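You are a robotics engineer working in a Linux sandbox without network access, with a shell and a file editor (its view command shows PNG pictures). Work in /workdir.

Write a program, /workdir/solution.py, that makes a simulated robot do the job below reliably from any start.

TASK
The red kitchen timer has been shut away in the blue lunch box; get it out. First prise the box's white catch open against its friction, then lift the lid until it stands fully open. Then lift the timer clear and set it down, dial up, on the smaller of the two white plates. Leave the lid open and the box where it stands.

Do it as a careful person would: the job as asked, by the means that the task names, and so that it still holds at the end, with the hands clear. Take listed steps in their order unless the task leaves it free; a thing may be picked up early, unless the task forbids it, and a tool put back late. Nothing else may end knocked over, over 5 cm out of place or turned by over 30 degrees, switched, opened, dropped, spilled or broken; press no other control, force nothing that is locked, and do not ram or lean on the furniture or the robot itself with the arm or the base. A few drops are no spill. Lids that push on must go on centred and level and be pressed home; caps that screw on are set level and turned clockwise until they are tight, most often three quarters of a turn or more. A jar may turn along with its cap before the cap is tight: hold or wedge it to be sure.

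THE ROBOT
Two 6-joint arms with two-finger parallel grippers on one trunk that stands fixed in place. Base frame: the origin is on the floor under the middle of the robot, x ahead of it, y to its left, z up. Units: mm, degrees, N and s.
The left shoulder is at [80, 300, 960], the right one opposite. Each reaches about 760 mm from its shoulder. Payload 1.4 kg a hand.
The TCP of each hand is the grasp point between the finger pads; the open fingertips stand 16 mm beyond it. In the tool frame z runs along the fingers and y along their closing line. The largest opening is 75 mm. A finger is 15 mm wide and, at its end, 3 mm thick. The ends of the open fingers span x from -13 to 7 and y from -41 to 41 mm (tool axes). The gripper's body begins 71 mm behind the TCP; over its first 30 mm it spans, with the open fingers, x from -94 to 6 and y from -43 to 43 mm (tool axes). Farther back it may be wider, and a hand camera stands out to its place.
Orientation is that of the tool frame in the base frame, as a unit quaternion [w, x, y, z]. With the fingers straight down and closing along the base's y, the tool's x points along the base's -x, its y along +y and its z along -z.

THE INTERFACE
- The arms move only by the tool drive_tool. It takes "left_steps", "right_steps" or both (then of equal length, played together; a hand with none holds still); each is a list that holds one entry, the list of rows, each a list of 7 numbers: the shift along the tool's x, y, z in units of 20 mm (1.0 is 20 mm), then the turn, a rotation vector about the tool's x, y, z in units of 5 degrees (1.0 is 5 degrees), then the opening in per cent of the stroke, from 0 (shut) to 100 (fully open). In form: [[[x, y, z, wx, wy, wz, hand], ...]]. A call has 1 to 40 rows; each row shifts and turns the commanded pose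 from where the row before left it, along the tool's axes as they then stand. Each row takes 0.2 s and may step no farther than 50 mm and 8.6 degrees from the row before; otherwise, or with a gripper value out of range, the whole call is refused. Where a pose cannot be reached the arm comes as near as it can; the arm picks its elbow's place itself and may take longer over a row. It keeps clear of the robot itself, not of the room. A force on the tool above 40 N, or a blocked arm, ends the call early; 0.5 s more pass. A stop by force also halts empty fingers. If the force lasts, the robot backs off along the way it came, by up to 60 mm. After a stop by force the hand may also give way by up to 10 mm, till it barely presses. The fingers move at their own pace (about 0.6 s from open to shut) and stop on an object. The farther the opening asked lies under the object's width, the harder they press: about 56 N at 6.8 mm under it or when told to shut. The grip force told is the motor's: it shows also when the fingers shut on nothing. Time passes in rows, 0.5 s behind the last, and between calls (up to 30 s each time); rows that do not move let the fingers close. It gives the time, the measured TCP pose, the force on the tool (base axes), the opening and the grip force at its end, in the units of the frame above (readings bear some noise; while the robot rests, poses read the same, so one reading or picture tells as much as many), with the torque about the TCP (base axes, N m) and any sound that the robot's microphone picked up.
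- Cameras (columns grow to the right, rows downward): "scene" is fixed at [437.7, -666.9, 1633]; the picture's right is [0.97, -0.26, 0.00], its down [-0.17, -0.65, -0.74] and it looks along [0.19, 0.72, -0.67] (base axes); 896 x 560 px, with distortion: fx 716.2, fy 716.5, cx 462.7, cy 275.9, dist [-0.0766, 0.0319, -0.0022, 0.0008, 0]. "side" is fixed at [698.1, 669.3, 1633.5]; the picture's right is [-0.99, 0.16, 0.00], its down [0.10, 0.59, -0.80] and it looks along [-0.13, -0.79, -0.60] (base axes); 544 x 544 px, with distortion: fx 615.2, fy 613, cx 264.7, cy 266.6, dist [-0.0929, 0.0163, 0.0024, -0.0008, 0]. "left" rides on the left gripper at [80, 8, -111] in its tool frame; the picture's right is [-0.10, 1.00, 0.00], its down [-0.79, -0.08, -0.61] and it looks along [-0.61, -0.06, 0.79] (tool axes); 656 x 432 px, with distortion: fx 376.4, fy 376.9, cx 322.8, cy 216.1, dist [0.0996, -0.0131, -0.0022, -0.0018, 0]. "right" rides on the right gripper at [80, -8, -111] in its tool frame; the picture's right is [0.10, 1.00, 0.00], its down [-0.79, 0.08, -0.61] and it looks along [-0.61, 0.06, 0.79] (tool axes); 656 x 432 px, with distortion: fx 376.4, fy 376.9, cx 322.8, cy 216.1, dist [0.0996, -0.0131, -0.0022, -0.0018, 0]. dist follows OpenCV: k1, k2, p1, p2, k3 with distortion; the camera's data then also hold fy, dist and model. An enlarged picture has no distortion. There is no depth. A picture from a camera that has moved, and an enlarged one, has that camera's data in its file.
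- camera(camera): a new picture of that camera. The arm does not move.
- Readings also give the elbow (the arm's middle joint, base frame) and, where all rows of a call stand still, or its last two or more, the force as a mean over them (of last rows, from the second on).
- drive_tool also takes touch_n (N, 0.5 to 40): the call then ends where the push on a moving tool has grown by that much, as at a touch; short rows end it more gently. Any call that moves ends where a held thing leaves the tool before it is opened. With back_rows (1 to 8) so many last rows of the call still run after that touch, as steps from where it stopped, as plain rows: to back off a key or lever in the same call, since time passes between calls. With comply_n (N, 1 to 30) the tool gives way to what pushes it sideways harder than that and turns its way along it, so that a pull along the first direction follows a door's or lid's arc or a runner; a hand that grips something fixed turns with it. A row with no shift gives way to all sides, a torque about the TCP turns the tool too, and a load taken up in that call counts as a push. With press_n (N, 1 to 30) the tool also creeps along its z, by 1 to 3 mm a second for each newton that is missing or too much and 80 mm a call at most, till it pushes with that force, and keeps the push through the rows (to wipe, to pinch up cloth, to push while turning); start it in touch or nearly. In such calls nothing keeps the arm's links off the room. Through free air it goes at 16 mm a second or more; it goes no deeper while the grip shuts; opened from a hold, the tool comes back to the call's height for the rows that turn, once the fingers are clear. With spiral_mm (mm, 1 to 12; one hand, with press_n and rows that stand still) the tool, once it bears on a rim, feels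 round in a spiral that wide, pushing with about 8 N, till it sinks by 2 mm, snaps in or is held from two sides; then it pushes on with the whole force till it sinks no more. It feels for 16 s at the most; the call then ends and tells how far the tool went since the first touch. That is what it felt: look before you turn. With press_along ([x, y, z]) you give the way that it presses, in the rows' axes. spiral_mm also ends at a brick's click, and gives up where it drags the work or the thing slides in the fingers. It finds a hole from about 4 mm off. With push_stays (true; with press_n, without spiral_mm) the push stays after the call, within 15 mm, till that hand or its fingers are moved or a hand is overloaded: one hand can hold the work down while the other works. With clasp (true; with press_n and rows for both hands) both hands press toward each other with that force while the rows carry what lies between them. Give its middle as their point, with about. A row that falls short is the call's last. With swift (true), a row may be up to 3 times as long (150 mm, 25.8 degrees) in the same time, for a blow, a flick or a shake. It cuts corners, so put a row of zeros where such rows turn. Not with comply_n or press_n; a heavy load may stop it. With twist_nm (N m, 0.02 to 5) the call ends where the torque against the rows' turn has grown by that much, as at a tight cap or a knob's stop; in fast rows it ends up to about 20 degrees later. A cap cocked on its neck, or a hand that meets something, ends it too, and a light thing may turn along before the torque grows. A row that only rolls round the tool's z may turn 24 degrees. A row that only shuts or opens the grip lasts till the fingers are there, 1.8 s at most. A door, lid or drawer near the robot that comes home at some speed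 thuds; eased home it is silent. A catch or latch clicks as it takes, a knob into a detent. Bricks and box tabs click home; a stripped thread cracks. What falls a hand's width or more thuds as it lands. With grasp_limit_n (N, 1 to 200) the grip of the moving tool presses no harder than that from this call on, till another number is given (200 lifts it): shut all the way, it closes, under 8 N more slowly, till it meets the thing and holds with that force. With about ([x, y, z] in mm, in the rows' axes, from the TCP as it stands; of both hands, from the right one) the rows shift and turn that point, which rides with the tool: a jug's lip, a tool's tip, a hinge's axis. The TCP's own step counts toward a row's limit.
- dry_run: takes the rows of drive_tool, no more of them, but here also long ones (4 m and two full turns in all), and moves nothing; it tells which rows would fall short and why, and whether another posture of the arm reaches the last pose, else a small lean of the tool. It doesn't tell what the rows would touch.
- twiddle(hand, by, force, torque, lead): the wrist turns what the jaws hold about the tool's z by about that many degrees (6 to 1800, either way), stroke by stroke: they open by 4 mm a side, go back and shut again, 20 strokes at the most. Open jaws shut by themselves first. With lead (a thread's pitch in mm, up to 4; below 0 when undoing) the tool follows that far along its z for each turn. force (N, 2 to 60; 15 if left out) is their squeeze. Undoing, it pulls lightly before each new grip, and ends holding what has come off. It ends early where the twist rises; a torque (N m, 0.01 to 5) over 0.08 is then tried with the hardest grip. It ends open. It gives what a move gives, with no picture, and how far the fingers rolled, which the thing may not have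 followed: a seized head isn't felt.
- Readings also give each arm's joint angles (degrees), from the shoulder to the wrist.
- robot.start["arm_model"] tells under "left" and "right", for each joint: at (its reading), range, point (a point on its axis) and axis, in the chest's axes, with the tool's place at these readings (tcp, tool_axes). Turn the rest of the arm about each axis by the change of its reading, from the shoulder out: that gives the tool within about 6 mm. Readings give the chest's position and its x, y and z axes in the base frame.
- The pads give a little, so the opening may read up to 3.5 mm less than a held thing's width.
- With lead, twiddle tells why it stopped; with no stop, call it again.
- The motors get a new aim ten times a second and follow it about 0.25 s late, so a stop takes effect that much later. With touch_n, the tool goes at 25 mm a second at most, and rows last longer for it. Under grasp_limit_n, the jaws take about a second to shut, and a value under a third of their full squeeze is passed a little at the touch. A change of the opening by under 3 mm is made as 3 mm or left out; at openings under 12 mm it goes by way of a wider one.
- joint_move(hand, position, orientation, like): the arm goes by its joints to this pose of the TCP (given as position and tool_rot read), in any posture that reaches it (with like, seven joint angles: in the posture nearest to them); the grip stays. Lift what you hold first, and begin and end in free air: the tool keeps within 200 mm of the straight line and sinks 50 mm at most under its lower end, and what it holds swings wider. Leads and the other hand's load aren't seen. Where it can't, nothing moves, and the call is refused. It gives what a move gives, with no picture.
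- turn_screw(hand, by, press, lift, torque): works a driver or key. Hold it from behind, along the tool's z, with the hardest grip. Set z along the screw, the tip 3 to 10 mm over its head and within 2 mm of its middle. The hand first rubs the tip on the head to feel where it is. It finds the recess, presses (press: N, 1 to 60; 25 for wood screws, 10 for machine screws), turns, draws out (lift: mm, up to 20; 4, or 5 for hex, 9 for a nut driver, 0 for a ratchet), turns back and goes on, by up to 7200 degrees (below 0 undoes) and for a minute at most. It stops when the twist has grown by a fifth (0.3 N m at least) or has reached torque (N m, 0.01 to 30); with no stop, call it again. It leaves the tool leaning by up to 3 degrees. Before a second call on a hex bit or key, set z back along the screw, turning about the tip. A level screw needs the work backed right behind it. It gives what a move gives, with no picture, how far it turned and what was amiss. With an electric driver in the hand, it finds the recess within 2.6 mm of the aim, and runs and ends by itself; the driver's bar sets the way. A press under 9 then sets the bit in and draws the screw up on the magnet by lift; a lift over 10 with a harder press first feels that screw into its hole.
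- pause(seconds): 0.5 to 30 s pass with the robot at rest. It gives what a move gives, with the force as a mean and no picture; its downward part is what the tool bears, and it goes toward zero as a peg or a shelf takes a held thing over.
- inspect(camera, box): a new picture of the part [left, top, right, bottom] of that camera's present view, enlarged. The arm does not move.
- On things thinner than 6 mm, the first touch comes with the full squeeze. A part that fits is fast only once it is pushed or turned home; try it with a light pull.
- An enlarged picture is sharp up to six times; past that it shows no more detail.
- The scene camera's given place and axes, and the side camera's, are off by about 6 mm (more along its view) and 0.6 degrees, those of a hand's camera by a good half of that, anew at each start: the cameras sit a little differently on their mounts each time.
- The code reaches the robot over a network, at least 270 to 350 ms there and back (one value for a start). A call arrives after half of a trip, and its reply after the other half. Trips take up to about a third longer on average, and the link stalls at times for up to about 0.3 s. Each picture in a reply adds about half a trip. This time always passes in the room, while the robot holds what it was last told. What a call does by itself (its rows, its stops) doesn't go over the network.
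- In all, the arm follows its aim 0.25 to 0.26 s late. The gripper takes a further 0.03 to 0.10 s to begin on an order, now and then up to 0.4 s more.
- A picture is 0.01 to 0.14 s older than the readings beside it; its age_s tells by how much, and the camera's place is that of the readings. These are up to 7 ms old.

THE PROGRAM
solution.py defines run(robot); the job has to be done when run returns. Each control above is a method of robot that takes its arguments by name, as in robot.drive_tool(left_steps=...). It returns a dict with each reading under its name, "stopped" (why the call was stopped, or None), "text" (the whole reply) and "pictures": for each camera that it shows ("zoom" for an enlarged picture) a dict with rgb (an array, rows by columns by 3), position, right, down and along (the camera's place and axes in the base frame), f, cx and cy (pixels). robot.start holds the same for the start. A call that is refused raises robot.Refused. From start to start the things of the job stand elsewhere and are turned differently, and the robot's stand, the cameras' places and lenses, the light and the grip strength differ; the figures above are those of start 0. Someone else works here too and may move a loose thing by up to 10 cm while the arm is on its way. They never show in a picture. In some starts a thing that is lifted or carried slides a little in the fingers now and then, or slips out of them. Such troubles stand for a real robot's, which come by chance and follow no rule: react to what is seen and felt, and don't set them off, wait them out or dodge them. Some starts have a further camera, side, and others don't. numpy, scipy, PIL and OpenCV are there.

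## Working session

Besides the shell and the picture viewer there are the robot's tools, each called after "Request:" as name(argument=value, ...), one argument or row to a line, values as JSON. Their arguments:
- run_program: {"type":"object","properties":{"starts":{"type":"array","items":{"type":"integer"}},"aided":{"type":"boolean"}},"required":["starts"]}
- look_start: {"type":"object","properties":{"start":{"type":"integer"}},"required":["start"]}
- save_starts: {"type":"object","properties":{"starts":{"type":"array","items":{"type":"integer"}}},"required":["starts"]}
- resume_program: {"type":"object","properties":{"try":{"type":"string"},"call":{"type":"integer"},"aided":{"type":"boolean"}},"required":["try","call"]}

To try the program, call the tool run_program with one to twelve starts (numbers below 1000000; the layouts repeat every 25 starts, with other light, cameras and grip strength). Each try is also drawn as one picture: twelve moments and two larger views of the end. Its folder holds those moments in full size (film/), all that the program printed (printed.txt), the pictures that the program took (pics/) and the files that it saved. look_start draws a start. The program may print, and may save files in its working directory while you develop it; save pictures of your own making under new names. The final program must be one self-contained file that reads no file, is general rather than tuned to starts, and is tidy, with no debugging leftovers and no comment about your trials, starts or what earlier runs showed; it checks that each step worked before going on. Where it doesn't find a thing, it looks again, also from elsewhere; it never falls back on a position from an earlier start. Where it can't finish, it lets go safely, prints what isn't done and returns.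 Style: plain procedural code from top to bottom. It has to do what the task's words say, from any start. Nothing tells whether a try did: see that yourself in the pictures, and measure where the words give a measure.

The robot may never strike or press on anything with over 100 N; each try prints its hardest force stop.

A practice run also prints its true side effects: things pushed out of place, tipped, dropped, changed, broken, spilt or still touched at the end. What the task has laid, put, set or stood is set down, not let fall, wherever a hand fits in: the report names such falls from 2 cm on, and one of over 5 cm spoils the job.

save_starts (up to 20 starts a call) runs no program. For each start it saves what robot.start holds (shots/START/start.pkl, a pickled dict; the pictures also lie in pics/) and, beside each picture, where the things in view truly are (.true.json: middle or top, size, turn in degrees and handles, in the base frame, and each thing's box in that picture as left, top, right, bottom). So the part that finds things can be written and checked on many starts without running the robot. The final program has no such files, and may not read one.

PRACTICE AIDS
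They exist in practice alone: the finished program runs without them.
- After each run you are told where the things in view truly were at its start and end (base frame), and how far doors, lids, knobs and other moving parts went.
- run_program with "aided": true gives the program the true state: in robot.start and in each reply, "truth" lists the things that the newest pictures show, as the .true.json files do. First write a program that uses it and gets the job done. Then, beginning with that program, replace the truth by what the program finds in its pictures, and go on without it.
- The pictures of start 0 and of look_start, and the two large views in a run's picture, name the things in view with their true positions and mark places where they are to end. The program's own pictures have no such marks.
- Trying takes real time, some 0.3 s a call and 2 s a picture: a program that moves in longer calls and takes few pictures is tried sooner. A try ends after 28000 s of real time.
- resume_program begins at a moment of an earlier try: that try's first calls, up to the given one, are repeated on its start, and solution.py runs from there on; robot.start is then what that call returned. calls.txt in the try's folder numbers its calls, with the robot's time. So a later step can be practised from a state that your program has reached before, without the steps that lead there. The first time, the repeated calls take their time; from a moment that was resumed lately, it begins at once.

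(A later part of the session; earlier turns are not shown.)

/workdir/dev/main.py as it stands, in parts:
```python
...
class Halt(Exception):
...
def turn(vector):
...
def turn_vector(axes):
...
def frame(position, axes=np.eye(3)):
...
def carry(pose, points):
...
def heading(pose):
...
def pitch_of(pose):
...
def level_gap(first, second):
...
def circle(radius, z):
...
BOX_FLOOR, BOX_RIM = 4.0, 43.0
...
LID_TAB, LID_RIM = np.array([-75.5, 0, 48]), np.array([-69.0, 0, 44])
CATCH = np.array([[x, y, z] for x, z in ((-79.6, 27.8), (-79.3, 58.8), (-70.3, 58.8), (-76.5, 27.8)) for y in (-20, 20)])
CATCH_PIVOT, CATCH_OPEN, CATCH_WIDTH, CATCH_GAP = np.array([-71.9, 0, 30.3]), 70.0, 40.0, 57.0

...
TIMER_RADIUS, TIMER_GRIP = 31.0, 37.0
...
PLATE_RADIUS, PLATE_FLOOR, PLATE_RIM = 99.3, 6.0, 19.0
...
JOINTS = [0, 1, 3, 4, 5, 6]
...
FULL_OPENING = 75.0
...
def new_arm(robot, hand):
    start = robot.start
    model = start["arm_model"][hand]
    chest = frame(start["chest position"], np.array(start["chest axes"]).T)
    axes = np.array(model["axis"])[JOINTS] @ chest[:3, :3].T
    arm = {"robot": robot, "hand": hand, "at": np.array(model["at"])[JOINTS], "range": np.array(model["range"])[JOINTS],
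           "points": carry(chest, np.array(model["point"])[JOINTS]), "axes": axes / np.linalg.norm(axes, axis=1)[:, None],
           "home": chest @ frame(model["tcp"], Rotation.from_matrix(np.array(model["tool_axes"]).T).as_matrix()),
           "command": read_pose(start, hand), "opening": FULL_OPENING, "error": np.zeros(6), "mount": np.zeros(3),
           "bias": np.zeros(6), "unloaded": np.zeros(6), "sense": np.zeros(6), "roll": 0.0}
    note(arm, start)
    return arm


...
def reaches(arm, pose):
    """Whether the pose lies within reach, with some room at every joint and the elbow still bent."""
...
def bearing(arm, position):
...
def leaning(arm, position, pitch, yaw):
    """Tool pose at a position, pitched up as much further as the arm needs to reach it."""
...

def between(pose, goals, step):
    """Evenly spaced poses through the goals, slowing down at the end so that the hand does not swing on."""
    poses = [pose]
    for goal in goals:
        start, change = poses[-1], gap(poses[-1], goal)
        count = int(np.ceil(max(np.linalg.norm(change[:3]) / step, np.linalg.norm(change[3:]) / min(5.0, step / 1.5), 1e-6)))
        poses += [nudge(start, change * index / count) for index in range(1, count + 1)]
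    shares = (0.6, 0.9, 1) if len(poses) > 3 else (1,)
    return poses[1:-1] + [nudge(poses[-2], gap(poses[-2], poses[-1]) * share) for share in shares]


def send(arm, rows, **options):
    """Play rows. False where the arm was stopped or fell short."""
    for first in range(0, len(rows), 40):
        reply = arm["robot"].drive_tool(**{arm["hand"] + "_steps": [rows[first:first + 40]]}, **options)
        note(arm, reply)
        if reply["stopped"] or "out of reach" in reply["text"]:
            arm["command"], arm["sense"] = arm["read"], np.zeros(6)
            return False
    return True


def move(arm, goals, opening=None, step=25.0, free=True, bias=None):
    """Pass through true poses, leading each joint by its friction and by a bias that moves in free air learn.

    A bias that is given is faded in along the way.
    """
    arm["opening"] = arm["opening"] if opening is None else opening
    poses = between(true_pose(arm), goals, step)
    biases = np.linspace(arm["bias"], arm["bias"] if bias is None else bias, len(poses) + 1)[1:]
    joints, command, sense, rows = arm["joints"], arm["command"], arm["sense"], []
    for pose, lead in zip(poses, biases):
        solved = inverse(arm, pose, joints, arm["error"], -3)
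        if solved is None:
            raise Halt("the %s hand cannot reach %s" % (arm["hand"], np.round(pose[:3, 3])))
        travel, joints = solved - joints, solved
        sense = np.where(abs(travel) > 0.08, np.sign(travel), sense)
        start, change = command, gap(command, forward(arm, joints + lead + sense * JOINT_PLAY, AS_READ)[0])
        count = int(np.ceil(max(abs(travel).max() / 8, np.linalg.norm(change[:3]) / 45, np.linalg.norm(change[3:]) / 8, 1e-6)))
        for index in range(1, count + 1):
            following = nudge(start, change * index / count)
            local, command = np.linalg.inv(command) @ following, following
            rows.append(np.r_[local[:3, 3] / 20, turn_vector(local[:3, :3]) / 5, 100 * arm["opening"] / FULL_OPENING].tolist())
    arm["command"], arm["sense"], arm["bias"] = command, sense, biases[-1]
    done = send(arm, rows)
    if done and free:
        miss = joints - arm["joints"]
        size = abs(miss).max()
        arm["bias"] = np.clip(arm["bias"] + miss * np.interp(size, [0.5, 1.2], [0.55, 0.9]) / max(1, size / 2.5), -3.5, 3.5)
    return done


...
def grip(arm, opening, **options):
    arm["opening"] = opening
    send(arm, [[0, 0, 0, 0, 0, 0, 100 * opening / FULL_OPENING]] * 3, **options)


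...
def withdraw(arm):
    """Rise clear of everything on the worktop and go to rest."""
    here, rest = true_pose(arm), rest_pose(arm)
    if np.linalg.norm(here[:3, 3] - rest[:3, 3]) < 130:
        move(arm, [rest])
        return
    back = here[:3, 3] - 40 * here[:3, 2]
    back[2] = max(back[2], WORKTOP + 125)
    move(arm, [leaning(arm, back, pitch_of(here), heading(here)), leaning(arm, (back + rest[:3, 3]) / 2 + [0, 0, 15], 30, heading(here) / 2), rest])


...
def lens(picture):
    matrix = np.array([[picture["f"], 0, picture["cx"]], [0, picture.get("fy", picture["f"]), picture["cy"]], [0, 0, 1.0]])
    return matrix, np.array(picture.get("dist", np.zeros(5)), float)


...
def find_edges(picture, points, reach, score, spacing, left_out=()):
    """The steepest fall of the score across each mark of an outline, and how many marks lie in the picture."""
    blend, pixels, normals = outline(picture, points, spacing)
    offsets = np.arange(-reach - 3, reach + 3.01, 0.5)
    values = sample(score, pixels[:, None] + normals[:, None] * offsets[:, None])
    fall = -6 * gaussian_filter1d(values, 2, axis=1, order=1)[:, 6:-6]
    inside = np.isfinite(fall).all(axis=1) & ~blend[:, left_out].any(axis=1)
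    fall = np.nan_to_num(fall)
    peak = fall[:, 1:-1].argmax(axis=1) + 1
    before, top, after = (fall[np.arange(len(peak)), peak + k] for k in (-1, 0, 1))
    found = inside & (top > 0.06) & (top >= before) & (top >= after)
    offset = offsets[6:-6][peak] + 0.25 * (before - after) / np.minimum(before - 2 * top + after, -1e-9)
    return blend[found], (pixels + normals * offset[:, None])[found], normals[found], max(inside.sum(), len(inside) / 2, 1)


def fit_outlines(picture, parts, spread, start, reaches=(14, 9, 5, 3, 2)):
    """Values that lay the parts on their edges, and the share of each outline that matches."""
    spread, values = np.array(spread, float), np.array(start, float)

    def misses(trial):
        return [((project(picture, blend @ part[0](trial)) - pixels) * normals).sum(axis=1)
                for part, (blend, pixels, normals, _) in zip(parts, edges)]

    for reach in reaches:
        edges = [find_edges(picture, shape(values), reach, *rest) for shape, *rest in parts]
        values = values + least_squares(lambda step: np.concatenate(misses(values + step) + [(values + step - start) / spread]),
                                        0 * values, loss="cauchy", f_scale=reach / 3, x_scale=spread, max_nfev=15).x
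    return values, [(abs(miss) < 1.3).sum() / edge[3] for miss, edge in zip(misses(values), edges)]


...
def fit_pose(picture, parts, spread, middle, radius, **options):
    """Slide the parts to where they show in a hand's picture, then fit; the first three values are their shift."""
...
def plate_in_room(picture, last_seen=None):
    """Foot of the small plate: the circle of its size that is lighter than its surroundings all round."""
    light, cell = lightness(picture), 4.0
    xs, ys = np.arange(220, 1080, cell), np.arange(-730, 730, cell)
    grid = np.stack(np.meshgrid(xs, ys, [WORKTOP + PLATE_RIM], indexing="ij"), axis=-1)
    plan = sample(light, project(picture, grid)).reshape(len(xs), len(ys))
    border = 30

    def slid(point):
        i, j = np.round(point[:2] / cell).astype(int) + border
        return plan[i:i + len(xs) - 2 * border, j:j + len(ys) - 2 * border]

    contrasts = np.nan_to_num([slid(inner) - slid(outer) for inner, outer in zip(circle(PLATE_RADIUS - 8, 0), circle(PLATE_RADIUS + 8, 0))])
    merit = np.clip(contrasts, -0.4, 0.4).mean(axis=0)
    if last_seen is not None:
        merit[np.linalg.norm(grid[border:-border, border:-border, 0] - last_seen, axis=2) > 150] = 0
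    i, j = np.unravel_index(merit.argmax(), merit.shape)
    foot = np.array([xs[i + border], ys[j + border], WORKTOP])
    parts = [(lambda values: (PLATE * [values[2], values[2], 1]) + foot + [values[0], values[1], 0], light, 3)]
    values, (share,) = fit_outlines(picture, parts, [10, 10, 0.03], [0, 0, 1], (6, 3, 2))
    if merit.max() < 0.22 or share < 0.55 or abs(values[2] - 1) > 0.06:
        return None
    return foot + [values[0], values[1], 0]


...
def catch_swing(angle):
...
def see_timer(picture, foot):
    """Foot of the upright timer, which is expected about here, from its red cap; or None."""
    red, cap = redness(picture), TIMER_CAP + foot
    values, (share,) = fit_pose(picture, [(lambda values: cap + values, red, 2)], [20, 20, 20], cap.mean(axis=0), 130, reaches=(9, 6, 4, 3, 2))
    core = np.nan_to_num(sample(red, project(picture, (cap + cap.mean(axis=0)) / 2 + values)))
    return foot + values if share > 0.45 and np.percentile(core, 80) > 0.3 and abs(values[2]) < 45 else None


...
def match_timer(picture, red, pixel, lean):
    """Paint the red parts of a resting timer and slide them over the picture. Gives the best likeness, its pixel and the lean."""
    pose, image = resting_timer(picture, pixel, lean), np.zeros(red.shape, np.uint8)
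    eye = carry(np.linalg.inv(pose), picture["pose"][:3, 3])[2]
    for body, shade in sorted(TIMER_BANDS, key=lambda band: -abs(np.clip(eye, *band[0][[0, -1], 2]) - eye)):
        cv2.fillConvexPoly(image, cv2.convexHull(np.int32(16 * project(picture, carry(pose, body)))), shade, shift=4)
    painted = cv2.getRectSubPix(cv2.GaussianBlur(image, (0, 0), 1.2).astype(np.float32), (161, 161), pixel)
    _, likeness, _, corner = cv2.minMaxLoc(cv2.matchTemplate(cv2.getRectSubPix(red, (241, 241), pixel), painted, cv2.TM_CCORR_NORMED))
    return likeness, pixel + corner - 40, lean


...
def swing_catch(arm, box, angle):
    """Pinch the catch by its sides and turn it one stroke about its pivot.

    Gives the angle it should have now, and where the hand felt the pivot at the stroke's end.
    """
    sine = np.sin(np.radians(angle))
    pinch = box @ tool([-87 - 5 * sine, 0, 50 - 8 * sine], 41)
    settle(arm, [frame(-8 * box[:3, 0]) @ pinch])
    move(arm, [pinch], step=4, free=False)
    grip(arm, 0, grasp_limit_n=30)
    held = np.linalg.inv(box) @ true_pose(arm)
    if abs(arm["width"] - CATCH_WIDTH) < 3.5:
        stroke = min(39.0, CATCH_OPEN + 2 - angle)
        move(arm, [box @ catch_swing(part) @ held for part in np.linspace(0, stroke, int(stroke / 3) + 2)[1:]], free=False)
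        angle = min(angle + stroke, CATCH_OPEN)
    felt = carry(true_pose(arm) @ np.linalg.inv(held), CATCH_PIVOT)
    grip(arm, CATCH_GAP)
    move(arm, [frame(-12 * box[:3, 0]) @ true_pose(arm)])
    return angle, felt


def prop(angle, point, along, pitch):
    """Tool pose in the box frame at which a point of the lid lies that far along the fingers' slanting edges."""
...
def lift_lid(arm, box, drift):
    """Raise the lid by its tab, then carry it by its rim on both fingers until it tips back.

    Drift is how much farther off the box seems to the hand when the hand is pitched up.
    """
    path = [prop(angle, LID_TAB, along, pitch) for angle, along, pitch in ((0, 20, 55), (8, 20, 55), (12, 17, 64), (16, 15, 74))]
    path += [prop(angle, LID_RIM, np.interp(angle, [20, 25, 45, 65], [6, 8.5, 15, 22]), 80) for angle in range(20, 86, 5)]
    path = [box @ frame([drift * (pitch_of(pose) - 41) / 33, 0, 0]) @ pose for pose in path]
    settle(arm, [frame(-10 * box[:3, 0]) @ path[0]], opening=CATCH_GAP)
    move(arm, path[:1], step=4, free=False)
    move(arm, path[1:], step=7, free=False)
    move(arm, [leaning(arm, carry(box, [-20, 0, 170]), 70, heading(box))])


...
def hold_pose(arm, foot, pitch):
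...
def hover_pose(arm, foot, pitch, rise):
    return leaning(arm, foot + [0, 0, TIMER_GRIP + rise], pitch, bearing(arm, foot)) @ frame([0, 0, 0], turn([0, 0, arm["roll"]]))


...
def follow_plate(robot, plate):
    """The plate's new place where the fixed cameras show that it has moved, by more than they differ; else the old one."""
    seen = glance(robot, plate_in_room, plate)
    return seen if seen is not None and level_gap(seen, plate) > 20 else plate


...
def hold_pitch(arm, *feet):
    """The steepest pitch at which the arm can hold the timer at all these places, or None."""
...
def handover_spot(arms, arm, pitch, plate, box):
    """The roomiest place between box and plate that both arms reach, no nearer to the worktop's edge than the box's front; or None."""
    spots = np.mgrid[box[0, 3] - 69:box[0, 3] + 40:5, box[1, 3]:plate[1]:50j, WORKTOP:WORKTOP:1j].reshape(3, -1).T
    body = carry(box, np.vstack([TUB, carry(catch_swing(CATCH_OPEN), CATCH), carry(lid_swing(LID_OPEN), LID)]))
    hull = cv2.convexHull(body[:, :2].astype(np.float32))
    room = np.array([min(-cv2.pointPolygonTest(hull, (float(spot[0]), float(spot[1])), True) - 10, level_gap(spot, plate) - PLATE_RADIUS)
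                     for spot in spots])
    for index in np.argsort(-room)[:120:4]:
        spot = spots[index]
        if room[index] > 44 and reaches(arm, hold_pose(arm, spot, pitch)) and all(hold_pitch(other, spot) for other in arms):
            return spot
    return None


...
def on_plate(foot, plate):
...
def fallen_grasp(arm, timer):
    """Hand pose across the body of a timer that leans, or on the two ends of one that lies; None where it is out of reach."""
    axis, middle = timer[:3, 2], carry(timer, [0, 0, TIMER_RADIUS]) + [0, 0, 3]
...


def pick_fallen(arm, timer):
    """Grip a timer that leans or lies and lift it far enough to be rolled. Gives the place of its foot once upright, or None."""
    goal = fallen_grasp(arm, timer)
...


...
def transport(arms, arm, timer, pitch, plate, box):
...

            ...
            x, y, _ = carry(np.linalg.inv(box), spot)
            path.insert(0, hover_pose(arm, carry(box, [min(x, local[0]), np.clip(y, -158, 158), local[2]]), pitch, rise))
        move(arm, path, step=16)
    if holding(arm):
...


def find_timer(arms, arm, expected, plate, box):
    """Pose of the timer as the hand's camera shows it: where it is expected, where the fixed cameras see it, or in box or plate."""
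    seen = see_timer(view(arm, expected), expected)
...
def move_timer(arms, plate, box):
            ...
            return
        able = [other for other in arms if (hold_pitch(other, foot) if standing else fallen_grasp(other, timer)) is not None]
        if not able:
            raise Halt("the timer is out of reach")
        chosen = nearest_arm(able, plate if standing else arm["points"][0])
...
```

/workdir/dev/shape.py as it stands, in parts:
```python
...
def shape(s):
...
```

```bash
cd /workdir/dev; cp main.py main_v5.py; python3 - <<'E'
s=open('main.py').read()
def rep(a,b):
    global s
    assert s.count(a)==1,(s.count(a),a)
    s=s.replace(a,b)
rep('''(-76.5, 27.8)) for y in (-20, 20)])''','''(-76.5, 27.8))
                  for y in (-20, 20)])''')
rep('''    arm = {"robot": robot, "hand": hand, "at": np.array(model["at"])[JOINTS], "range": np.array(model["range"])[JOINTS],
           "points": carry(chest, np.array(model["point"])[JOINTS]), "axes": axes / np.linalg.norm(axes, axis=1)[:, None],
''','''    arm = {"robot": robot, "hand": hand, "at": np.array(model["at"])[JOINTS], "range": np.array(model["range"])[JOINTS],
           "points": carry(chest, np.array(model["point"])[JOINTS]),
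           "axes": axes / np.linalg.norm(axes, axis=1)[:, None],
''')
rep('''def between(pose, goals, step):''','''def step_count(change, shift, angle):
    return max(1, int(np.ceil(max(np.linalg.norm(change[:3]) / shift, np.linalg.norm(change[3:]) / angle))))


def between(pose, goals, step):''')
rep('''int(np.ceil(max(np.linalg.norm(change[:3]) / step, np.linalg.norm(change[3:]) / min(5.0, step / 1.5), 1e-6)))''','''step_count(change, step, min(5.0, step / 1.5))''')
rep('''int(np.ceil(max(abs(travel).max() / 8, np.linalg.norm(change[:3]) / 45, np.linalg.norm(change[3:]) / 8, 1e-6)))''','''max(step_count(change, 45, 8), int(np.ceil(abs(travel).max() / 8)))''')
rep('''            rows.append(np.r_[local[:3, 3] / 20, turn_vector(local[:3, :3]) / 5, 100 * arm["opening"] / FULL_OPENING].tolist())
''','''            rows.append(row(arm, local))
''')
rep('''def send(arm, rows, **options):''','''def row(arm, local):
    return np.r_[local[:3, 3] / 20, turn_vector(local[:3, :3]) / 5, 100 * arm["opening"] / FULL_OPENING].tolist()


def send(arm, rows, **options):''')
rep('''[[0, 0, 0, 0, 0, 0, 100 * opening / FULL_OPENING]] * 3''','''[row(arm, np.eye(4))] * 3''')
rep('''        arm["bias"] = np.clip(arm["bias"] + miss * np.interp(size, [0.5, 1.2], [0.55, 0.9]) / max(1, size / 2.5), -3.5, 3.5)
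''','''        gain = np.interp(size, [0.5, 1.2], [0.55, 0.9]) / max(1, size / 2.5)
        arm["bias"] = np.clip(arm["bias"] + gain * miss, -3.5, 3.5)
''')
rep('''    move(arm, [leaning(arm, back, pitch_of(here), heading(here)), leaning(arm, (back + rest[:3, 3]) / 2 + [0, 0, 15], 30, heading(here) / 2), rest])
''','''    halfway = leaning(arm, (back + rest[:3, 3]) / 2 + [0, 0, 15], 30, heading(here) / 2)
    move(arm, [leaning(arm, back, pitch_of(here), heading(here)), halfway, rest])
''')
rep('''    matrix = np.array([[picture["f"], 0, picture["cx"]], [0, picture.get("fy", picture["f"]), picture["cy"]], [0, 0, 1.0]])
''','''    fx, fy = picture["f"], picture.get("fy", picture["f"])
    matrix = np.array([[fx, 0, picture["cx"]], [0, fy, picture["cy"]], [0, 0, 1.0]])
''')
rep('''    return blend[found], (pixels + normals * offset[:, None])[found], normals[found], max(inside.sum(), len(inside) / 2, 1)
''','''    edges = pixels + normals * offset[:, None]
    return blend[found], edges[found], normals[found], max(inside.sum(), len(inside) / 2, 1)
''')
rep('''    for reach in reaches:
        edges = [find_edges(picture, shape(values), reach, *rest) for shape, *rest in parts]
        values = values + least_squares(lambda step: np.concatenate(misses(values + step) + [(values + step - start) / spread]),
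                                        0 * values, loss="cauchy", f_scale=reach / 3, x_scale=spread, max_nfev=15).x
''','''    def residuals(step):
        return np.concatenate(misses(values + step) + [(values + step - start) / spread])

    for reach in reaches:
        edges = [find_edges(picture, shape(values), reach, *rest) for shape, *rest in parts]
        fit = least_squares(residuals, 0 * values, loss="cauchy", f_scale=reach / 3, x_scale=spread, max_nfev=15)
        values = values + fit.x
''')
rep('''    contrasts = np.nan_to_num([slid(inner) - slid(outer) for inner, outer in zip(circle(PLATE_RADIUS - 8, 0), circle(PLATE_RADIUS + 8, 0))])
''','''    pairs = zip(circle(PLATE_RADIUS - 8, 0), circle(PLATE_RADIUS + 8, 0))
    contrasts = np.nan_to_num([slid(inner) - slid(outer) for inner, outer in pairs])
''')
rep('''    values, (share,) = fit_pose(picture, [(lambda values: cap + values, red, 2)], [20, 20, 20], cap.mean(axis=0), 130, reaches=(9, 6, 4, 3, 2))
''','''    parts = [(lambda values: cap + values, red, 2)]
    values, (share,) = fit_pose(picture, parts, [20, 20, 20], cap.mean(axis=0), 130, reaches=(9, 6, 4, 3, 2))
''')
rep('''    """Paint the red parts of a resting timer and slide them over the picture. Gives the best likeness, its pixel and the lean."""
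''','''    """Slide the red parts of a resting timer over the picture. Gives the best likeness, its pixel and the lean."""
''')
rep('''    _, likeness, _, corner = cv2.minMaxLoc(cv2.matchTemplate(cv2.getRectSubPix(red, (241, 241), pixel), painted, cv2.TM_CCORR_NORMED))
''','''    shown = cv2.getRectSubPix(red, (241, 241), pixel)
    _, likeness, _, corner = cv2.minMaxLoc(cv2.matchTemplate(shown, painted, cv2.TM_CCORR_NORMED))
''')
rep('''        move(arm, [box @ catch_swing(part) @ held for part in np.linspace(0, stroke, int(stroke / 3) + 2)[1:]], free=False)
''','''        arc = [box @ catch_swing(part) @ held for part in np.linspace(0, stroke, int(stroke / 3) + 2)[1:]]
        move(arm, arc, free=False)
''')
rep('''    path = [prop(angle, LID_TAB, along, pitch) for angle, along, pitch in ((0, 20, 55), (8, 20, 55), (12, 17, 64), (16, 15, 74))]
    path += [prop(angle, LID_RIM, np.interp(angle, [20, 25, 45, 65], [6, 8.5, 15, 22]), 80) for angle in range(20, 86, 5)]
''','''    path = [prop(angle, LID_TAB, along, pitch)
            for angle, along, pitch in ((0, 20, 55), (8, 20, 55), (12, 17, 64), (16, 15, 74))]
    path += [prop(angle, LID_RIM, np.interp(angle, [20, 25, 45, 65], [6, 8.5, 15, 22]), 80)
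             for angle in range(20, 86, 5)]
''')
rep('''    return leaning(arm, foot + [0, 0, TIMER_GRIP + rise], pitch, bearing(arm, foot)) @ frame([0, 0, 0], turn([0, 0, arm["roll"]]))
''','''    roll = frame([0, 0, 0], turn([0, 0, arm["roll"]]))
    return leaning(arm, foot + [0, 0, TIMER_GRIP + rise], pitch, bearing(arm, foot)) @ roll
''')
rep('''"""The plate's new place where the fixed cameras show that it has moved, by more than they differ; else the old one."""''',
    '''"""The plate's new place where the fixed cameras show it moved by more than they differ; else the old one."""''')
rep('''"""The roomiest place between box and plate that both arms reach, no nearer to the worktop's edge than the box's front; or None."""''',
    '''"""The roomiest place between box and plate that both arms reach, not before the box's front; or None."""''')
rep('''    room = np.array([min(-cv2.pointPolygonTest(hull, (float(spot[0]), float(spot[1])), True) - 10, level_gap(spot, plate) - PLATE_RADIUS)
                     for spot in spots])
''','''    room = np.array([min(-cv2.pointPolygonTest(hull, (float(spot[0]), float(spot[1])), True) - 10,
                         level_gap(spot, plate) - PLATE_RADIUS) for spot in spots])
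''')
rep('''        if room[index] > 44 and reaches(arm, hold_pose(arm, spot, pitch)) and all(hold_pitch(other, spot) for other in arms):
            return spot
''','''        if (room[index] > 44 and reaches(arm, hold_pose(arm, spot, pitch))
                and all(hold_pitch(other, spot) for other in arms)):
            return spot
''')
rep('''"""Hand pose across the body of a timer that leans, or on the two ends of one that lies; None where it is out of reach."""''',
    '''"""Hand pose across the body of a timer that leans, or on the ends of one that lies; None if out of reach."""''')
rep('''"""Grip a timer that leans or lies and lift it far enough to be rolled. Gives the place of its foot once upright, or None."""''',
    '''"""Grip a timer that leans or lies and lift it far enough to roll it. Gives its foot once upright, or None."""''')
rep('''            path.insert(0, hover_pose(arm, carry(box, [min(x, local[0]), np.clip(y, -158, 158), local[2]]), pitch, rise))
''','''            beside = carry(box, [min(x, local[0]), np.clip(y, -158, 158), local[2]])
            path.insert(0, hover_pose(arm, beside, pitch, rise))
''')
rep('''"""Pose of the timer as the hand's camera shows it: where it is expected, where the fixed cameras see it, or in box or plate."""''',
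    '''"""Pose of the timer, sought where it is expected, where the fixed cameras see it, in the box and on the plate."""''')
rep('''        able = [other for other in arms if (hold_pitch(other, foot) if standing else fallen_grasp(other, timer)) is not None]
''','''        able = [other for other in arms
                if (hold_pitch(other, foot) if standing else fallen_grasp(other, timer)) is not None]
''')
open('main.py','w').write(s)
for i,l in enumerate(s.split('\n'),1):
    if len(l)>120: print(i,len(l),l)
E
python3 -m py_compile main.py && cp main.py ../solution.py && grep -n "truth\|open(\|pickle\|trial\|start [0-9]" ../solution.py; sed -n '/^def transport/,$p' ../solution.py
```

```text
423:    def misses(trial):
424:        return [((project(picture, blend @ part[0](trial)) - pixels) * normals).sum(axis=1)
def transport(arms, arm, timer, pitch, plate, box):
    """Lift the gripped timer, take it sideways clear of the lid and set it down, following the plate if that has moved.

    Whether it stayed in the hand to the end.
    """
    local = carry(np.linalg.inv(box), timer)
    in_box = abs(local[0]) < 70 and abs(local[1]) < 105
    spot, rise = timer, 18 if on_plate(timer, plate) else BOX_RIM + 17 if in_box else PLATE_RIM + 18
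    settle(arm, [hover_pose(arm, timer, pitch, rise)], within=6, step=10)
    for attempt in range(4):
        before, plate = plate, follow_plate(arm["robot"], plate)
        target = destination(arms, arm, pitch, plate, box)
        if target is None or not holding(arm) or attempt and plate is before:
            break
        spot, path = target, [hover_pose(arm, target, pitch, min(rise, 34))]
        if in_box and not attempt:
            x, y, _ = carry(np.linalg.inv(box), spot)
            beside = carry(box, [min(x, local[0]), np.clip(y, -158, 158), local[2]])
            path.insert(0, hover_pose(arm, beside, pitch, rise))
        move(arm, path, step=16)
    if holding(arm):
        set_down(arm, spot, pitch)
    arm["bias"] = arm["unloaded"]
    return holding(arm)


def find_timer(arms, arm, expected, plate, box):
    """Pose of the timer, sought where it is expected, where the fixed cameras see it, in the box and on the plate."""
    seen = see_timer(view(arm, expected), expected)
    if seen is not None:
        return frame(seen)
    for place in (expected, box[:3, 3], plate):
        for other in arms:
            withdraw(other)
        hint = glance(arm["robot"], timer_in_room)
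        place = place if hint is None else hint
        picture = view(arm, place)
        seen = see_timer(picture, place)
        timer = see_fallen_timer(picture) if seen is None else frame(seen)
        if timer is not None:
            return timer
    raise Halt("the timer was not found")


def move_timer(arms, plate, box):
    """Carry the timer to the plate, until a look shows that it stands near the middle after a good setting down.

    It takes two legs where one arm does not reach that far, and more where the timer slips, topples or is moved.
    """
    arm, foot = nearest_arm(arms, box[:3, 3]), carry(box, [0, 0, BOX_FLOOR])
    placed, allowed = False, 24
    for _ in range(12):
        plate = sight_plate(arms, arm, plate)
        timer = find_timer(arms, arm, foot, plate, box)
        foot, standing = timer[:3, 3], timer[2, 2] > 0.999
        if placed and standing and level_gap(foot, plate) < allowed:
            return
        able = [other for other in arms
                if (hold_pitch(other, foot) if standing else fallen_grasp(other, timer)) is not None]
        if not able:
            raise Halt("the timer is out of reach")
        chosen = nearest_arm(able, plate if standing else arm["points"][0])
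        if chosen is not arm:
            withdraw(arm)
            arm = chosen
            prepare(arm)
            continue
        spot = destination(arms, arm, HOLD_PITCHES[-1], plate, box)
        if spot is None:
            raise Halt("no hand reaches both the timer and the plate")
        pitch, placed = HOLD_PITCHES[-1], False
        if standing:
            pitch = hold_pitch(arm, foot, spot) or pitch
        gripped = pick(arm, foot, pitch) if standing else pick_fallen(arm, timer)
        if gripped is not None:
            allowed = 38 if on_plate(gripped, plate) else allowed
            placed = transport(arms, arm, gripped, pitch, plate, box) and standing
            foot = np.r_[true_pose(arm)[:2, 3], WORKTOP + BOX_FLOOR]
        let_go(arm)
    raise Halt("the timer did not come to stand on the plate")


def stand_clear(arm):
    """Set down what the hand still holds, let go and withdraw."""
    if holding(arm):
        here = true_pose(arm)
        set_down(arm, np.r_[here[:2, 3], WORKTOP + PLATE_FLOOR], min(pitch_of(here), HOLD_PITCHES[-1]))
    if arm["opening"] == 0:
        let_go(arm)
    withdraw(arm)


def run(robot):
    arms = [new_arm(robot, "right"), new_arm(robot, "left")]
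    undone = {"open the catch", "open the lid", "stand the timer on the small plate"}
    try:
        plate = survey(arms, "small plate", plate_in_room)
        box = open_box(arms, undone)
        move_timer(arms, plate, box)
        print("Done: the lunch box stands open and the timer is on the small plate.")
    except (Halt, robot.Refused) as reason:
        print("Stopped, as %s. Not done: %s." % (reason, ", ".join(sorted(undone))))
    for arm in arms:
        try:
            stand_clear(arm)
        except (Halt, robot.Refused) as reason:
            print("The %s hand could not withdraw, as %s." % (arm["hand"], reason))
```

```bash
cd /workdir/dev; python3 - <<'E'
s=open('main.py').read()
s=s.replace('def misses(trial):','def misses(guess):').replace('part[0](trial)','part[0](guess)')
a='''    spot, rise = timer, 18 if on_plate(timer, plate) else BOX_RIM + 17 if in_box else PLATE_RIM + 18
'''
b='''    wall = 0 if on_plate(timer, plate) else BOX_RIM if in_box else PLATE_RIM
    spot, rise = timer, wall + 17
'''
assert a in s; s=s.replace(a,b)
open('main.py','w').write(s)
E
python3 -m py_compile main.py && cp main.py ../solution.py; md5sum ../solution.py; wc -l ../solution.py
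```

```text
3eb07fe9878ced398ad7a6f27498a50b  ../solution.py
1028 ../solution.py
```

Request:
run_program(
  starts=[20,21,22,23,24,1001,2007,3015,4010,5012,6018,7004],
)

```text
start 20: the program ran to its end; ended at 138 s after 74 calls; force stops 0; side effects: none; picture: runs/024_start20/film.png
truly, at the start (base frame, mm): lunch box catch middle [544.0, -170.0, 944.0], turned to 0.0 degrees (shut 0.0, open 70.0); lunch box lid middle [617.0, -170.0, 967.0], turned to -0.0 degrees (shut 0.0, open 105.0); crumby side plate middle [582.0, 84.0, 910.0], turned 17.0 degrees; lunch box middle [620.0, -170.0, 921.0], turned -90.0 degrees; cutlery unit drawer middle [748.0, -130.0, 777.0], slid to 0.0 (shut 0.0, open 565.0)
truly, at the end (base frame, mm): lunch box catch middle [546.0, -171.0, 931.0], turned to 70.0 degrees (shut 0.0, open 70.0); lunch box lid middle [744.0, -168.0, 1010.0], turned to 105.0 degrees (shut 0.0, open 105.0); kitchen timer middle [586.0, 90.0, 923.0], turned -65.0 degrees; crumby side plate middle [582.0, 84.0, 910.0], turned 17.0 degrees; lunch box middle [632.0, -170.0, 921.0], turned -89.0 degrees; dial middle [586.0, 90.0, 954.0], turned to 0.1 degrees (shut 0.0, open 355.0); used mug middle [785.0, -425.0, 947.0], turned 110.0 degrees; cutlery unit drawer middle [748.0, -130.0, 777.0], slid to 0.0 (shut 0.0, open 565.0)
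truly, parts that move: lunch box catch turns from 0 (shut) to 70 (open) degrees: 0 at the start, 0 to 70 on the way, 70 at the end; lunch box lid turns from 0 (shut) to 105 (open) degrees: -0 at the start, -0 to 105 on the way, 105 at the end; cutlery unit drawer slides from 0 (shut) to 565 (open) mm: 0 at the start, 0 to 0 on the way, 0 at the end; dial turns from 0 (shut) to 355 (open) degrees: 0 at the start, 0 to 0.1 on the way, 0.1 at the end
Done: the lunch box stands open and the timer is on the small plate.

start 21: the program ran to its end; ended at 186 s after 104 calls; force stops 0; side effects: none; picture: runs/024_start21/film.png
truly, at the start (base frame, mm): lunch box catch middle [544.0, -220.0, 944.0], turned to 0.0 degrees (shut 0.0, open 70.0); lunch box lid middle [617.0, -220.0, 967.0], turned to -0.0 degrees (shut 0.0, open 105.0); crumby side plate middle [654.0, 66.0, 910.0], turned -2.0 degrees; lunch box middle [620.0, -220.0, 921.0], turned -90.0 degrees; cutlery unit drawer middle [748.0, -180.0, 777.0], slid to 0.0 (shut 0.0, open 565.0); used mug middle [785.0, -475.0, 947.0], turned 110.0 degrees
truly, at the end (base frame, mm): lunch box catch middle [538.0, -222.0, 931.0], turned to 69.3 degrees (shut 0.0, open 70.0); lunch box lid middle [735.0, -218.0, 1010.0], turned to 105.0 degrees (shut 0.0, open 105.0); kitchen timer middle [641.0, 59.0, 923.0], turned -60.0 degrees; crumby side plate middle [654.0, 66.0, 910.0], turned -2.0 degrees; lunch box middle [624.0, -220.0, 921.0], turned -89.0 degrees; dial middle [641.0, 59.0, 954.0], turned to 0.0 degrees (shut 0.0, open 355.0); cutlery unit drawer middle [748.0, -180.0, 777.0], slid to 0.0 (shut 0.0, open 565.0); used mug middle [785.0, -475.0, 947.0], turned 110.0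 degrees
truly, parts that move: lunch box catch turns from 0 (shut) to 70 (open) degrees: 0 at the start, 0 to 69.3 on the way, 69.3 at the end; lunch box lid turns from 0 (shut) to 105 (open) degrees: -0 at the start, -0 to 105 on the way, 105 at the end; cutlery unit drawer slides from 0 (shut) to 565 (open) mm: 0 at the start, 0 to 0 on the way, 0 at the end; dial turns from 0 (shut) to 355 (open) degrees: 0 at the start, 0 to 0.1 on the way, 0 at the end
Done: the lunch box stands open and the timer is on the small plate.

start 22: the program ran to its end; ended at 202 s after 112 calls; force stops 0; side effects: none; picture: runs/024_start22/film.png
truly, at the start (base frame, mm): lunch box catch middle [594.0, -220.0, 944.0], turned to 0.0 degrees (shut 0.0, open 70.0); lunch box lid middle [667.0, -220.0, 967.0], turned to -0.0 degrees (shut 0.0, open 105.0); crumby side plate middle [744.0, 72.0, 910.0], turned 168.0 degrees; lunch box middle [670.0, -220.0, 921.0], turned -90.0 degrees; cutlery unit drawer middle [798.0, -180.0, 777.0], slid to 0.0 (shut 0.0, open 565.0)
truly, at the end (base frame, mm): lunch box catch middle [584.0, -224.0, 931.0], turned to 70.0 degrees (shut 0.0, open 70.0); lunch box lid middle [782.0, -220.0, 1010.0], turned to 105.0 degrees (shut 0.0, open 105.0); kitchen timer middle [716.0, 78.0, 923.0], turned -58.0 degrees; crumby side plate middle [744.0, 72.0, 910.0], turned 168.0 degrees; lunch box middle [670.0, -223.0, 921.0], turned -89.0 degrees; dial middle [716.0, 78.0, 954.0], turned to 0.0 degrees (shut 0.0, open 355.0)
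truly, parts that move: lunch box catch turns from 0 (shut) to 70 (open) degrees: 0 at the start, 0 to 70 on the way, 70 at the end; lunch box lid turns from 0 (shut) to 105 (open) degrees: -0 at the start, -0 to 105 on the way, 105 at the end; cutlery unit drawer slides from 0 (shut) to 565 (open) mm: 0 at the start, 0 to 0 on the way, 0 at the end; dial turns from 0 (shut) to 355 (open) degrees: 0 at the start, 0 to 0 on the way, 0 at the end; clip jaw turns from -20 (shut) to 24 (open) degrees: -0 at the start, -0 to -0 on the way, -0 at the end
Done: the lunch box stands open and the timer is on the small plate.

start 23: the program ran to its end; ended at 134 s after 72 calls; force stops 0; side effects: none; picture: runs/024_start23/film.png
truly, at the start (base frame, mm): lunch box catch middle [544.0, -170.0, 944.0], turned to 0.0 degrees (shut 0.0, open 70.0); lunch box lid middle [617.0, -170.0, 967.0], turned to -0.0 degrees (shut 0.0, open 105.0); crumby side plate middle [583.0, 78.0, 910.0], turned 160.0 degrees; lunch box middle [620.0, -170.0, 921.0], turned -90.0 degrees; cutlery unit drawer middle [748.0, -130.0, 777.0], slid to 0.0 (shut 0.0, open 565.0); used mug middle [785.0, -425.0, 947.0], turned 110.0 degrees
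truly, at the end (base frame, mm): lunch box catch middle [543.0, -170.0, 931.0], turned to 69.7 degrees (shut 0.0, open 70.0); lunch box lid middle [741.0, -170.0, 1010.0], turned to 105.0 degrees (shut 0.0, open 105.0); kitchen timer middle [589.0, 82.0, 923.0], turned -67.0 degrees; crumby side plate middle [583.0, 78.0, 910.0], turned 160.0 degrees; lunch box middle [629.0, -170.0, 921.0], turned -90.0 degrees; dial middle [589.0, 82.0, 954.0], turned to 0.1 degrees (shut 0.0, open 355.0); used mug middle [785.0, -425.0, 947.0], turned 110.0 degrees
truly, parts that move: lunch box catch turns from 0 (shut) to 70 (open) degrees: 0 at the start, 0 to 69.7 on the way, 69.7 at the end; lunch box lid turns from 0 (shut) to 105 (open) degrees: -0 at the start, -0 to 105 on the way, 105 at the end; cutlery unit drawer slides from 0 (shut) to 565 (open) mm: 0 at the start, 0 to 0 on the way, 0 at the end; dial turns from 0 (shut) to 355 (open) degrees: 0 at the start, 0 to 0.1 on the way, 0.1 at the end
Done: the lunch box stands open and the timer is on the small plate.

start 24: the program ran to its end; ended at 136 s after 76 calls; force stops 0; side effects: none; picture: runs/024_start24/film.png
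truly, at the start (base frame, mm): lunch box catch middle [594.0, -120.0, 944.0], turned to 0.0 degrees (shut 0.0, open 70.0); lunch box lid middle [667.0, -120.0, 967.0], turned to -0.0 degrees (shut 0.0, open 105.0); crumby side plate middle [623.0, 114.0, 910.0], turned 177.0 degrees; lunch box middle [670.0, -120.0, 921.0], turned -90.0 degrees
truly, at the end (base frame, mm): lunch box catch middle [594.0, -120.0, 931.0], turned to 69.3 degrees (shut 0.0, open 70.0); lunch box lid middle [791.0, -118.0, 1010.0], turned to 105.0 degrees (shut 0.0, open 105.0); kitchen timer middle [624.0, 118.0, 923.0], turned -69.0 degrees; crumby side plate middle [623.0, 114.0, 910.0], turned 177.0 degrees; dial middle [624.0, 118.0, 954.0], turned to 0.0 degrees (shut 0.0, open 355.0); lunch box middle [679.0, -119.0, 921.0], turned -90.0 degrees
truly, parts that move: lunch box catch turns from 0 (shut) to 70 (open) degrees: 0 at the start, 0 to 69.3 on the way, 69.3 at the end; lunch box lid turns from 0 (shut) to 105 (open) degrees: -0 at the start, -0 to 105 on the way, 105 at the end; cutlery unit drawer slides from 0 (shut) to 565 (open) mm: 0 at the start, 0 to 0 on the way, 0 at the end; dial turns from 0 (shut) to 355 (open) degrees: 0 at the start, 0 to 0 on the way, 0 at the end
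Done: the lunch box stands open and the timer is on the small plate.

start 1001: the program ran to its end; ended at 187 s after 107 calls; force stops 0; side effects: none; picture: runs/024_start1001/film.png
truly, at the start (base frame, mm): lunch box catch middle [544.0, -170.0, 944.0], turned to 0.0 degrees (shut 0.0, open 70.0); lunch box lid middle [617.0, -170.0, 967.0], turned to -0.0 degrees (shut 0.0, open 105.0); crumby side plate middle [680.0, 106.0, 910.0], turned 90.0 degrees; lunch box middle [620.0, -170.0, 921.0], turned -90.0 degrees; cutlery unit drawer middle [748.0, -130.0, 777.0], slid to 0.0 (shut 0.0, open 565.0); used mug middle [785.0, -425.0, 947.0], turned 110.0 degrees
truly, at the end (base frame, mm): lunch box catch middle [539.0, -170.0, 931.0], turned to 70.0 degrees (shut 0.0, open 70.0); lunch box lid middle [737.0, -171.0, 1010.0], turned to 105.0 degrees (shut 0.0, open 105.0); kitchen timer middle [688.0, 106.0, 923.0], turned -58.0 degrees; crumby side plate middle [680.0, 106.0, 910.0], turned 90.0 degrees; lunch box middle [625.0, -170.0, 921.0], turned -90.0 degrees; dial middle [688.0, 106.0, 954.0], turned to 0.0 degrees (shut 0.0, open 355.0); used mug middle [785.0, -425.0, 947.0], turned 110.0 degrees; cutlery unit drawer middle [748.0, -130.0, 777.0], slid to 0.0 (shut 0.0, open 565.0)
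truly, parts that move: lunch box catch turns from 0 (shut) to 70 (open) degrees: 0 at the start, 0 to 70 on the way, 70 at the end; lunch box lid turns from 0 (shut) to 105 (open) degrees: -0 at the start, -0 to 105 on the way, 105 at the end; cutlery unit drawer slides from 0 (shut) to 565 (open) mm: 0 at the start, 0 to 0 on the way, 0 at the end; dial turns from 0 (shut) to 355 (open) degrees: 0 at the start, 0 to 0.1 on the way, 0 at the end; clip jaw turns from -20 (shut) to 24 (open) degrees: -0 at the start, -0 to -0 on the way, -0 at the end
Done: the lunch box stands open and the timer is on the small plate.

start 2007: the program ran to its end; ended at 202 s after 113 calls; force stops 0; side effects: none; picture: runs/024_start2007/film.png
truly, at the start (base frame, mm): lunch box catch middle [594.0, -120.0, 944.0], turned to 0.0 degrees (shut 0.0, open 70.0); lunch box lid middle [667.0, -120.0, 967.0], turned to -0.0 degrees (shut 0.0, open 105.0); crumby side plate middle [701.0, 172.0, 910.0], turned 88.0 degrees; lunch box middle [670.0, -120.0, 921.0], turned -90.0 degrees
truly, at the end (base frame, mm): lunch box catch middle [593.0, -119.0, 931.0], turned to 69.2 degrees (shut 0.0, open 70.0); lunch box lid middle [790.0, -118.0, 1010.0], turned to 105.0 degrees (shut 0.0, open 105.0); kitchen timer middle [710.0, 167.0, 923.0], turned -61.0 degrees; crumby side plate middle [701.0, 172.0, 910.0], turned 88.0 degrees; dial middle [710.0, 167.0, 954.0], turned to 0.1 degrees (shut 0.0, open 355.0); lunch box middle [678.0, -118.0, 921.0], turned -90.0 degrees
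truly, parts that move: lunch box catch turns from 0 (shut) to 70 (open) degrees: 0 at the start, 0 to 69.2 on the way, 69.2 at the end; lunch box lid turns from 0 (shut) to 105 (open) degrees: -0 at the start, -0 to 105 on the way, 105 at the end; cutlery unit drawer slides from 0 (shut) to 565 (open) mm: 0 at the start, 0 to 0 on the way, 0 at the end; dial turns from 0 (shut) to 355 (open) degrees: 0 at the start, 0 to 0.1 on the way, 0.1 at the end; clip jaw turns from -20 (shut) to 24 (open) degrees: -0 at the start, -0 to -0 on the way, -0 at the end
Done: the lunch box stands open and the timer is on the small plate.

start 3015: the program ran to its end; ended at 195 s after 122 calls; force stops 0; side effects: none; picture: runs/024_start3015/film.png
truly, at the start (base frame, mm): lunch box catch middle [594.0, -120.0, 944.0], turned to 0.0 degrees (shut 0.0, open 70.0); lunch box lid middle [667.0, -120.0, 967.0], turned to -0.0 degrees (shut 0.0, open 105.0); crumby side plate middle [624.0, 152.0, 910.0], turned -85.0 degrees; lunch box middle [670.0, -120.0, 921.0], turned -90.0 degrees
truly, at the end (base frame, mm): lunch box catch middle [587.0, -122.0, 931.0], turned to 69.2 degrees (shut 0.0, open 70.0); lunch box lid middle [784.0, -118.0, 1010.0], turned to 105.0 degrees (shut 0.0, open 105.0); kitchen timer middle [630.0, 154.0, 923.0], turned -64.0 degrees; crumby side plate middle [624.0, 152.0, 910.0], turned -85.0 degrees; dial middle [630.0, 154.0, 954.0], turned to 0.0 degrees (shut 0.0, open 355.0); lunch box middle [673.0, -121.0, 921.0], turned -89.0 degrees
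truly, parts that move: lunch box catch turns from 0 (shut) to 70 (open) degrees: 0 at the start, 0 to 69.2 on the way, 69.2 at the end; lunch box lid turns from 0 (shut) to 105 (open) degrees: -0 at the start, -0 to 105 on the way, 105 at the end; cutlery unit drawer slides from 0 (shut) to 565 (open) mm: 0 at the start, 0 to 0 on the way, 0 at the end; dial turns from 0 (shut) to 355 (open) degrees: 0 at the start, 0 to 0 on the way, 0 at the end
Done: the lunch box stands open and the timer is on the small plate.

start 4010: the program ran to its end; ended at 138 s after 80 calls; force stops 0; side effects: none; picture: runs/024_start4010/film.png
truly, at the start (base frame, mm): lunch box catch middle [594.0, -120.0, 944.0], turned to 0.0 degrees (shut 0.0, open 70.0); lunch box lid middle [667.0, -120.0, 967.0], turned to -0.0 degrees (shut 0.0, open 105.0); crumby side plate middle [606.0, 124.0, 910.0], turned 174.0 degrees; lunch box middle [670.0, -120.0, 921.0], turned -90.0 degrees
truly, at the end (base frame, mm): lunch box lid middle [787.0, -119.0, 1010.0], turned to 105.0 degrees (shut 0.0, open 105.0); kitchen timer middle [608.0, 120.0, 923.0], turned -64.0 degrees; crumby side plate middle [606.0, 124.0, 910.0], turned 174.0 degrees; dial middle [608.0, 120.0, 954.0], turned to 0.3 degrees (shut 0.0, open 355.0); lunch box middle [676.0, -120.0, 921.0], turned -89.0 degrees
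truly, parts that move: lunch box catch turns from 0 (shut) to 70 (open) degrees: 0 at the start, 0 to 69.3 on the way, 69.3 at the end; lunch box lid turns from 0 (shut) to 105 (open) degrees: -0 at the start, -0 to 105 on the way, 105 at the end; cutlery unit drawer slides from 0 (shut) to 565 (open) mm: 0 at the start, 0 to 0 on the way, 0 at the end; dial turns from 0 (shut) to 355 (open) degrees: 0 at the start, 0 to 0.3 on the way, 0.3 at the end
Done: the lunch box stands open and the timer is on the small plate.

start 5012: the program ran to its end; ended at 132 s after 76 calls; force stops 0; side effects: none; picture: runs/024_start5012/film.png
truly, at the start (base frame, mm): lunch box catch middle [544.0, -170.0, 944.0], turned to 0.0 degrees (shut 0.0, open 70.0); lunch box lid middle [617.0, -170.0, 967.0], turned to -0.0 degrees (shut 0.0, open 105.0); crumby side plate middle [566.0, 95.0, 910.0], turned 175.0 degrees; lunch box middle [620.0, -170.0, 921.0], turned -90.0 degrees; cutlery unit drawer middle [748.0, -130.0, 777.0], slid to 0.0 (shut 0.0, open 565.0); used mug middle [785.0, -425.0, 947.0], turned 110.0 degrees
truly, at the end (base frame, mm): lunch box catch middle [544.0, -171.0, 931.0], turned to 68.8 degrees (shut 0.0, open 70.0); lunch box lid middle [742.0, -171.0, 1010.0], turned to 105.0 degrees (shut 0.0, open 105.0); kitchen timer middle [566.0, 112.0, 923.0], turned -62.0 degrees; crumby side plate middle [566.0, 95.0, 910.0], turned 174.0 degrees; dial middle [566.0, 112.0, 954.0], turned to 0.1 degrees (shut 0.0, open 355.0); lunch box middle [630.0, -171.0, 921.0], turned -90.0 degrees; used mug middle [785.0, -425.0, 947.0], turned 110.0 degrees; cutlery unit drawer middle [748.0, -130.0, 777.0], slid to 0.0 (shut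 0.0, open 565.0)
truly, parts that move: lunch box catch turns from 0 (shut) to 70 (open) degrees: 0 at the start, 0 to 68.8 on the way, 68.8 at the end; lunch box lid turns from 0 (shut) to 105 (open) degrees: -0 at the start, -0 to 105 on the way, 105 at the end; cutlery unit drawer slides from 0 (shut) to 565 (open) mm: 0 at the start, 0 to 0 on the way, 0 at the end; dial turns from 0 (shut) to 355 (open) degrees: 0 at the start, 0 to 0.1 on the way, 0.1 at the end
Done: the lunch box stands open and the timer is on the small plate.

start 6018: the program ran to its end; ended at 139 s after 76 calls; force stops 0; side effects: none; picture: runs/024_start6018/film.png
truly, at the start (base frame, mm): lunch box catch middle [544.0, -120.0, 944.0], turned to 0.0 degrees (shut 0.0, open 70.0); lunch box lid middle [617.0, -120.0, 967.0], turned to -0.0 degrees (shut 0.0, open 105.0); crumby side plate middle [595.0, 116.0, 910.0], turned -78.0 degrees; lunch box middle [620.0, -120.0, 921.0], turned -90.0 degrees; used mug middle [785.0, -375.0, 947.0], turned 110.0 degrees; cutlery unit drawer middle [748.0, -80.0, 777.0], slid to 0.0 (shut 0.0, open 565.0)
truly, at the end (base frame, mm): lunch box catch middle [540.0, -121.0, 931.0], turned to 70.0 degrees (shut 0.0, open 70.0); lunch box lid middle [738.0, -117.0, 1010.0], turned to 105.0 degrees (shut 0.0, open 105.0); kitchen timer middle [599.0, 123.0, 923.0], turned -67.0 degrees; crumby side plate middle [595.0, 116.0, 910.0], turned -78.0 degrees; dial middle [599.0, 123.0, 954.0], turned to 0.0 degrees (shut 0.0, open 355.0); lunch box middle [626.0, -119.0, 921.0], turned -89.0 degrees; used mug middle [785.0, -375.0, 947.0], turned 110.0 degrees
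truly, parts that move: lunch box catch turns from 0 (shut) to 70 (open) degrees: 0 at the start, 0 to 70 on the way, 70 at the end; lunch box lid turns from 0 (shut) to 105 (open) degrees: -0 at the start, -0 to 105 on the way, 105 at the end; cutlery unit drawer slides from 0 (shut) to 565 (open) mm: 0 at the start, 0 to 0 on the way, 0 at the end; dial turns from 0 (shut) to 355 (open) degrees: 0 at the start, 0 to 0 on the way, 0 at the end
Done: the lunch box stands open and the timer is on the small plate.

start 7004: the program ran to its end; ended at 131 s after 71 calls; force stops 0; side effects: none; picture: runs/024_start7004/film.png
truly, at the start (base frame, mm): lunch box catch middle [544.0, -170.0, 944.0], turned to 0.0 degrees (shut 0.0, open 70.0); lunch box lid middle [617.0, -170.0, 967.0], turned to -0.0 degrees (shut 0.0, open 105.0); crumby side plate middle [593.0, 115.0, 910.0], turned -102.0 degrees; lunch box middle [620.0, -170.0, 921.0], turned -90.0 degrees; cutlery unit drawer middle [748.0, -130.0, 777.0], slid to 0.0 (shut 0.0, open 565.0); used mug middle [785.0, -425.0, 947.0], turned 110.0 degrees
truly, at the end (base frame, mm): lunch box catch middle [539.0, -170.0, 931.0], turned to 70.0 degrees (shut 0.0, open 70.0); lunch box lid middle [737.0, -171.0, 1010.0], turned to 105.0 degrees (shut 0.0, open 105.0); kitchen timer middle [596.0, 117.0, 923.0], turned -66.0 degrees; crumby side plate middle [593.0, 115.0, 910.0], turned -102.0 degrees; dial middle [596.0, 117.0, 954.0], turned to 0.1 degrees (shut 0.0, open 355.0); lunch box middle [625.0, -170.0, 921.0], turned -90.0 degrees; used mug middle [785.0, -425.0, 947.0], turned 110.0 degrees
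truly, parts that move: lunch box catch turns from 0 (shut) to 70 (open) degrees: 0 at the start, 0 to 70 on the way, 70 at the end; lunch box lid turns from 0 (shut) to 105 (open) degrees: -0 at the start, -0 to 105 on the way, 105 at the end; cutlery unit drawer slides from 0 (shut) to 565 (open) mm: 0 at the start, 0 to 0 on the way, 0 at the end; dial turns from 0 (shut) to 355 (open) degrees: 0 at the start, 0 to 0.1 on the way, 0.1 at the end
Done: the lunch box stands open and the timer is on the small plate.
```

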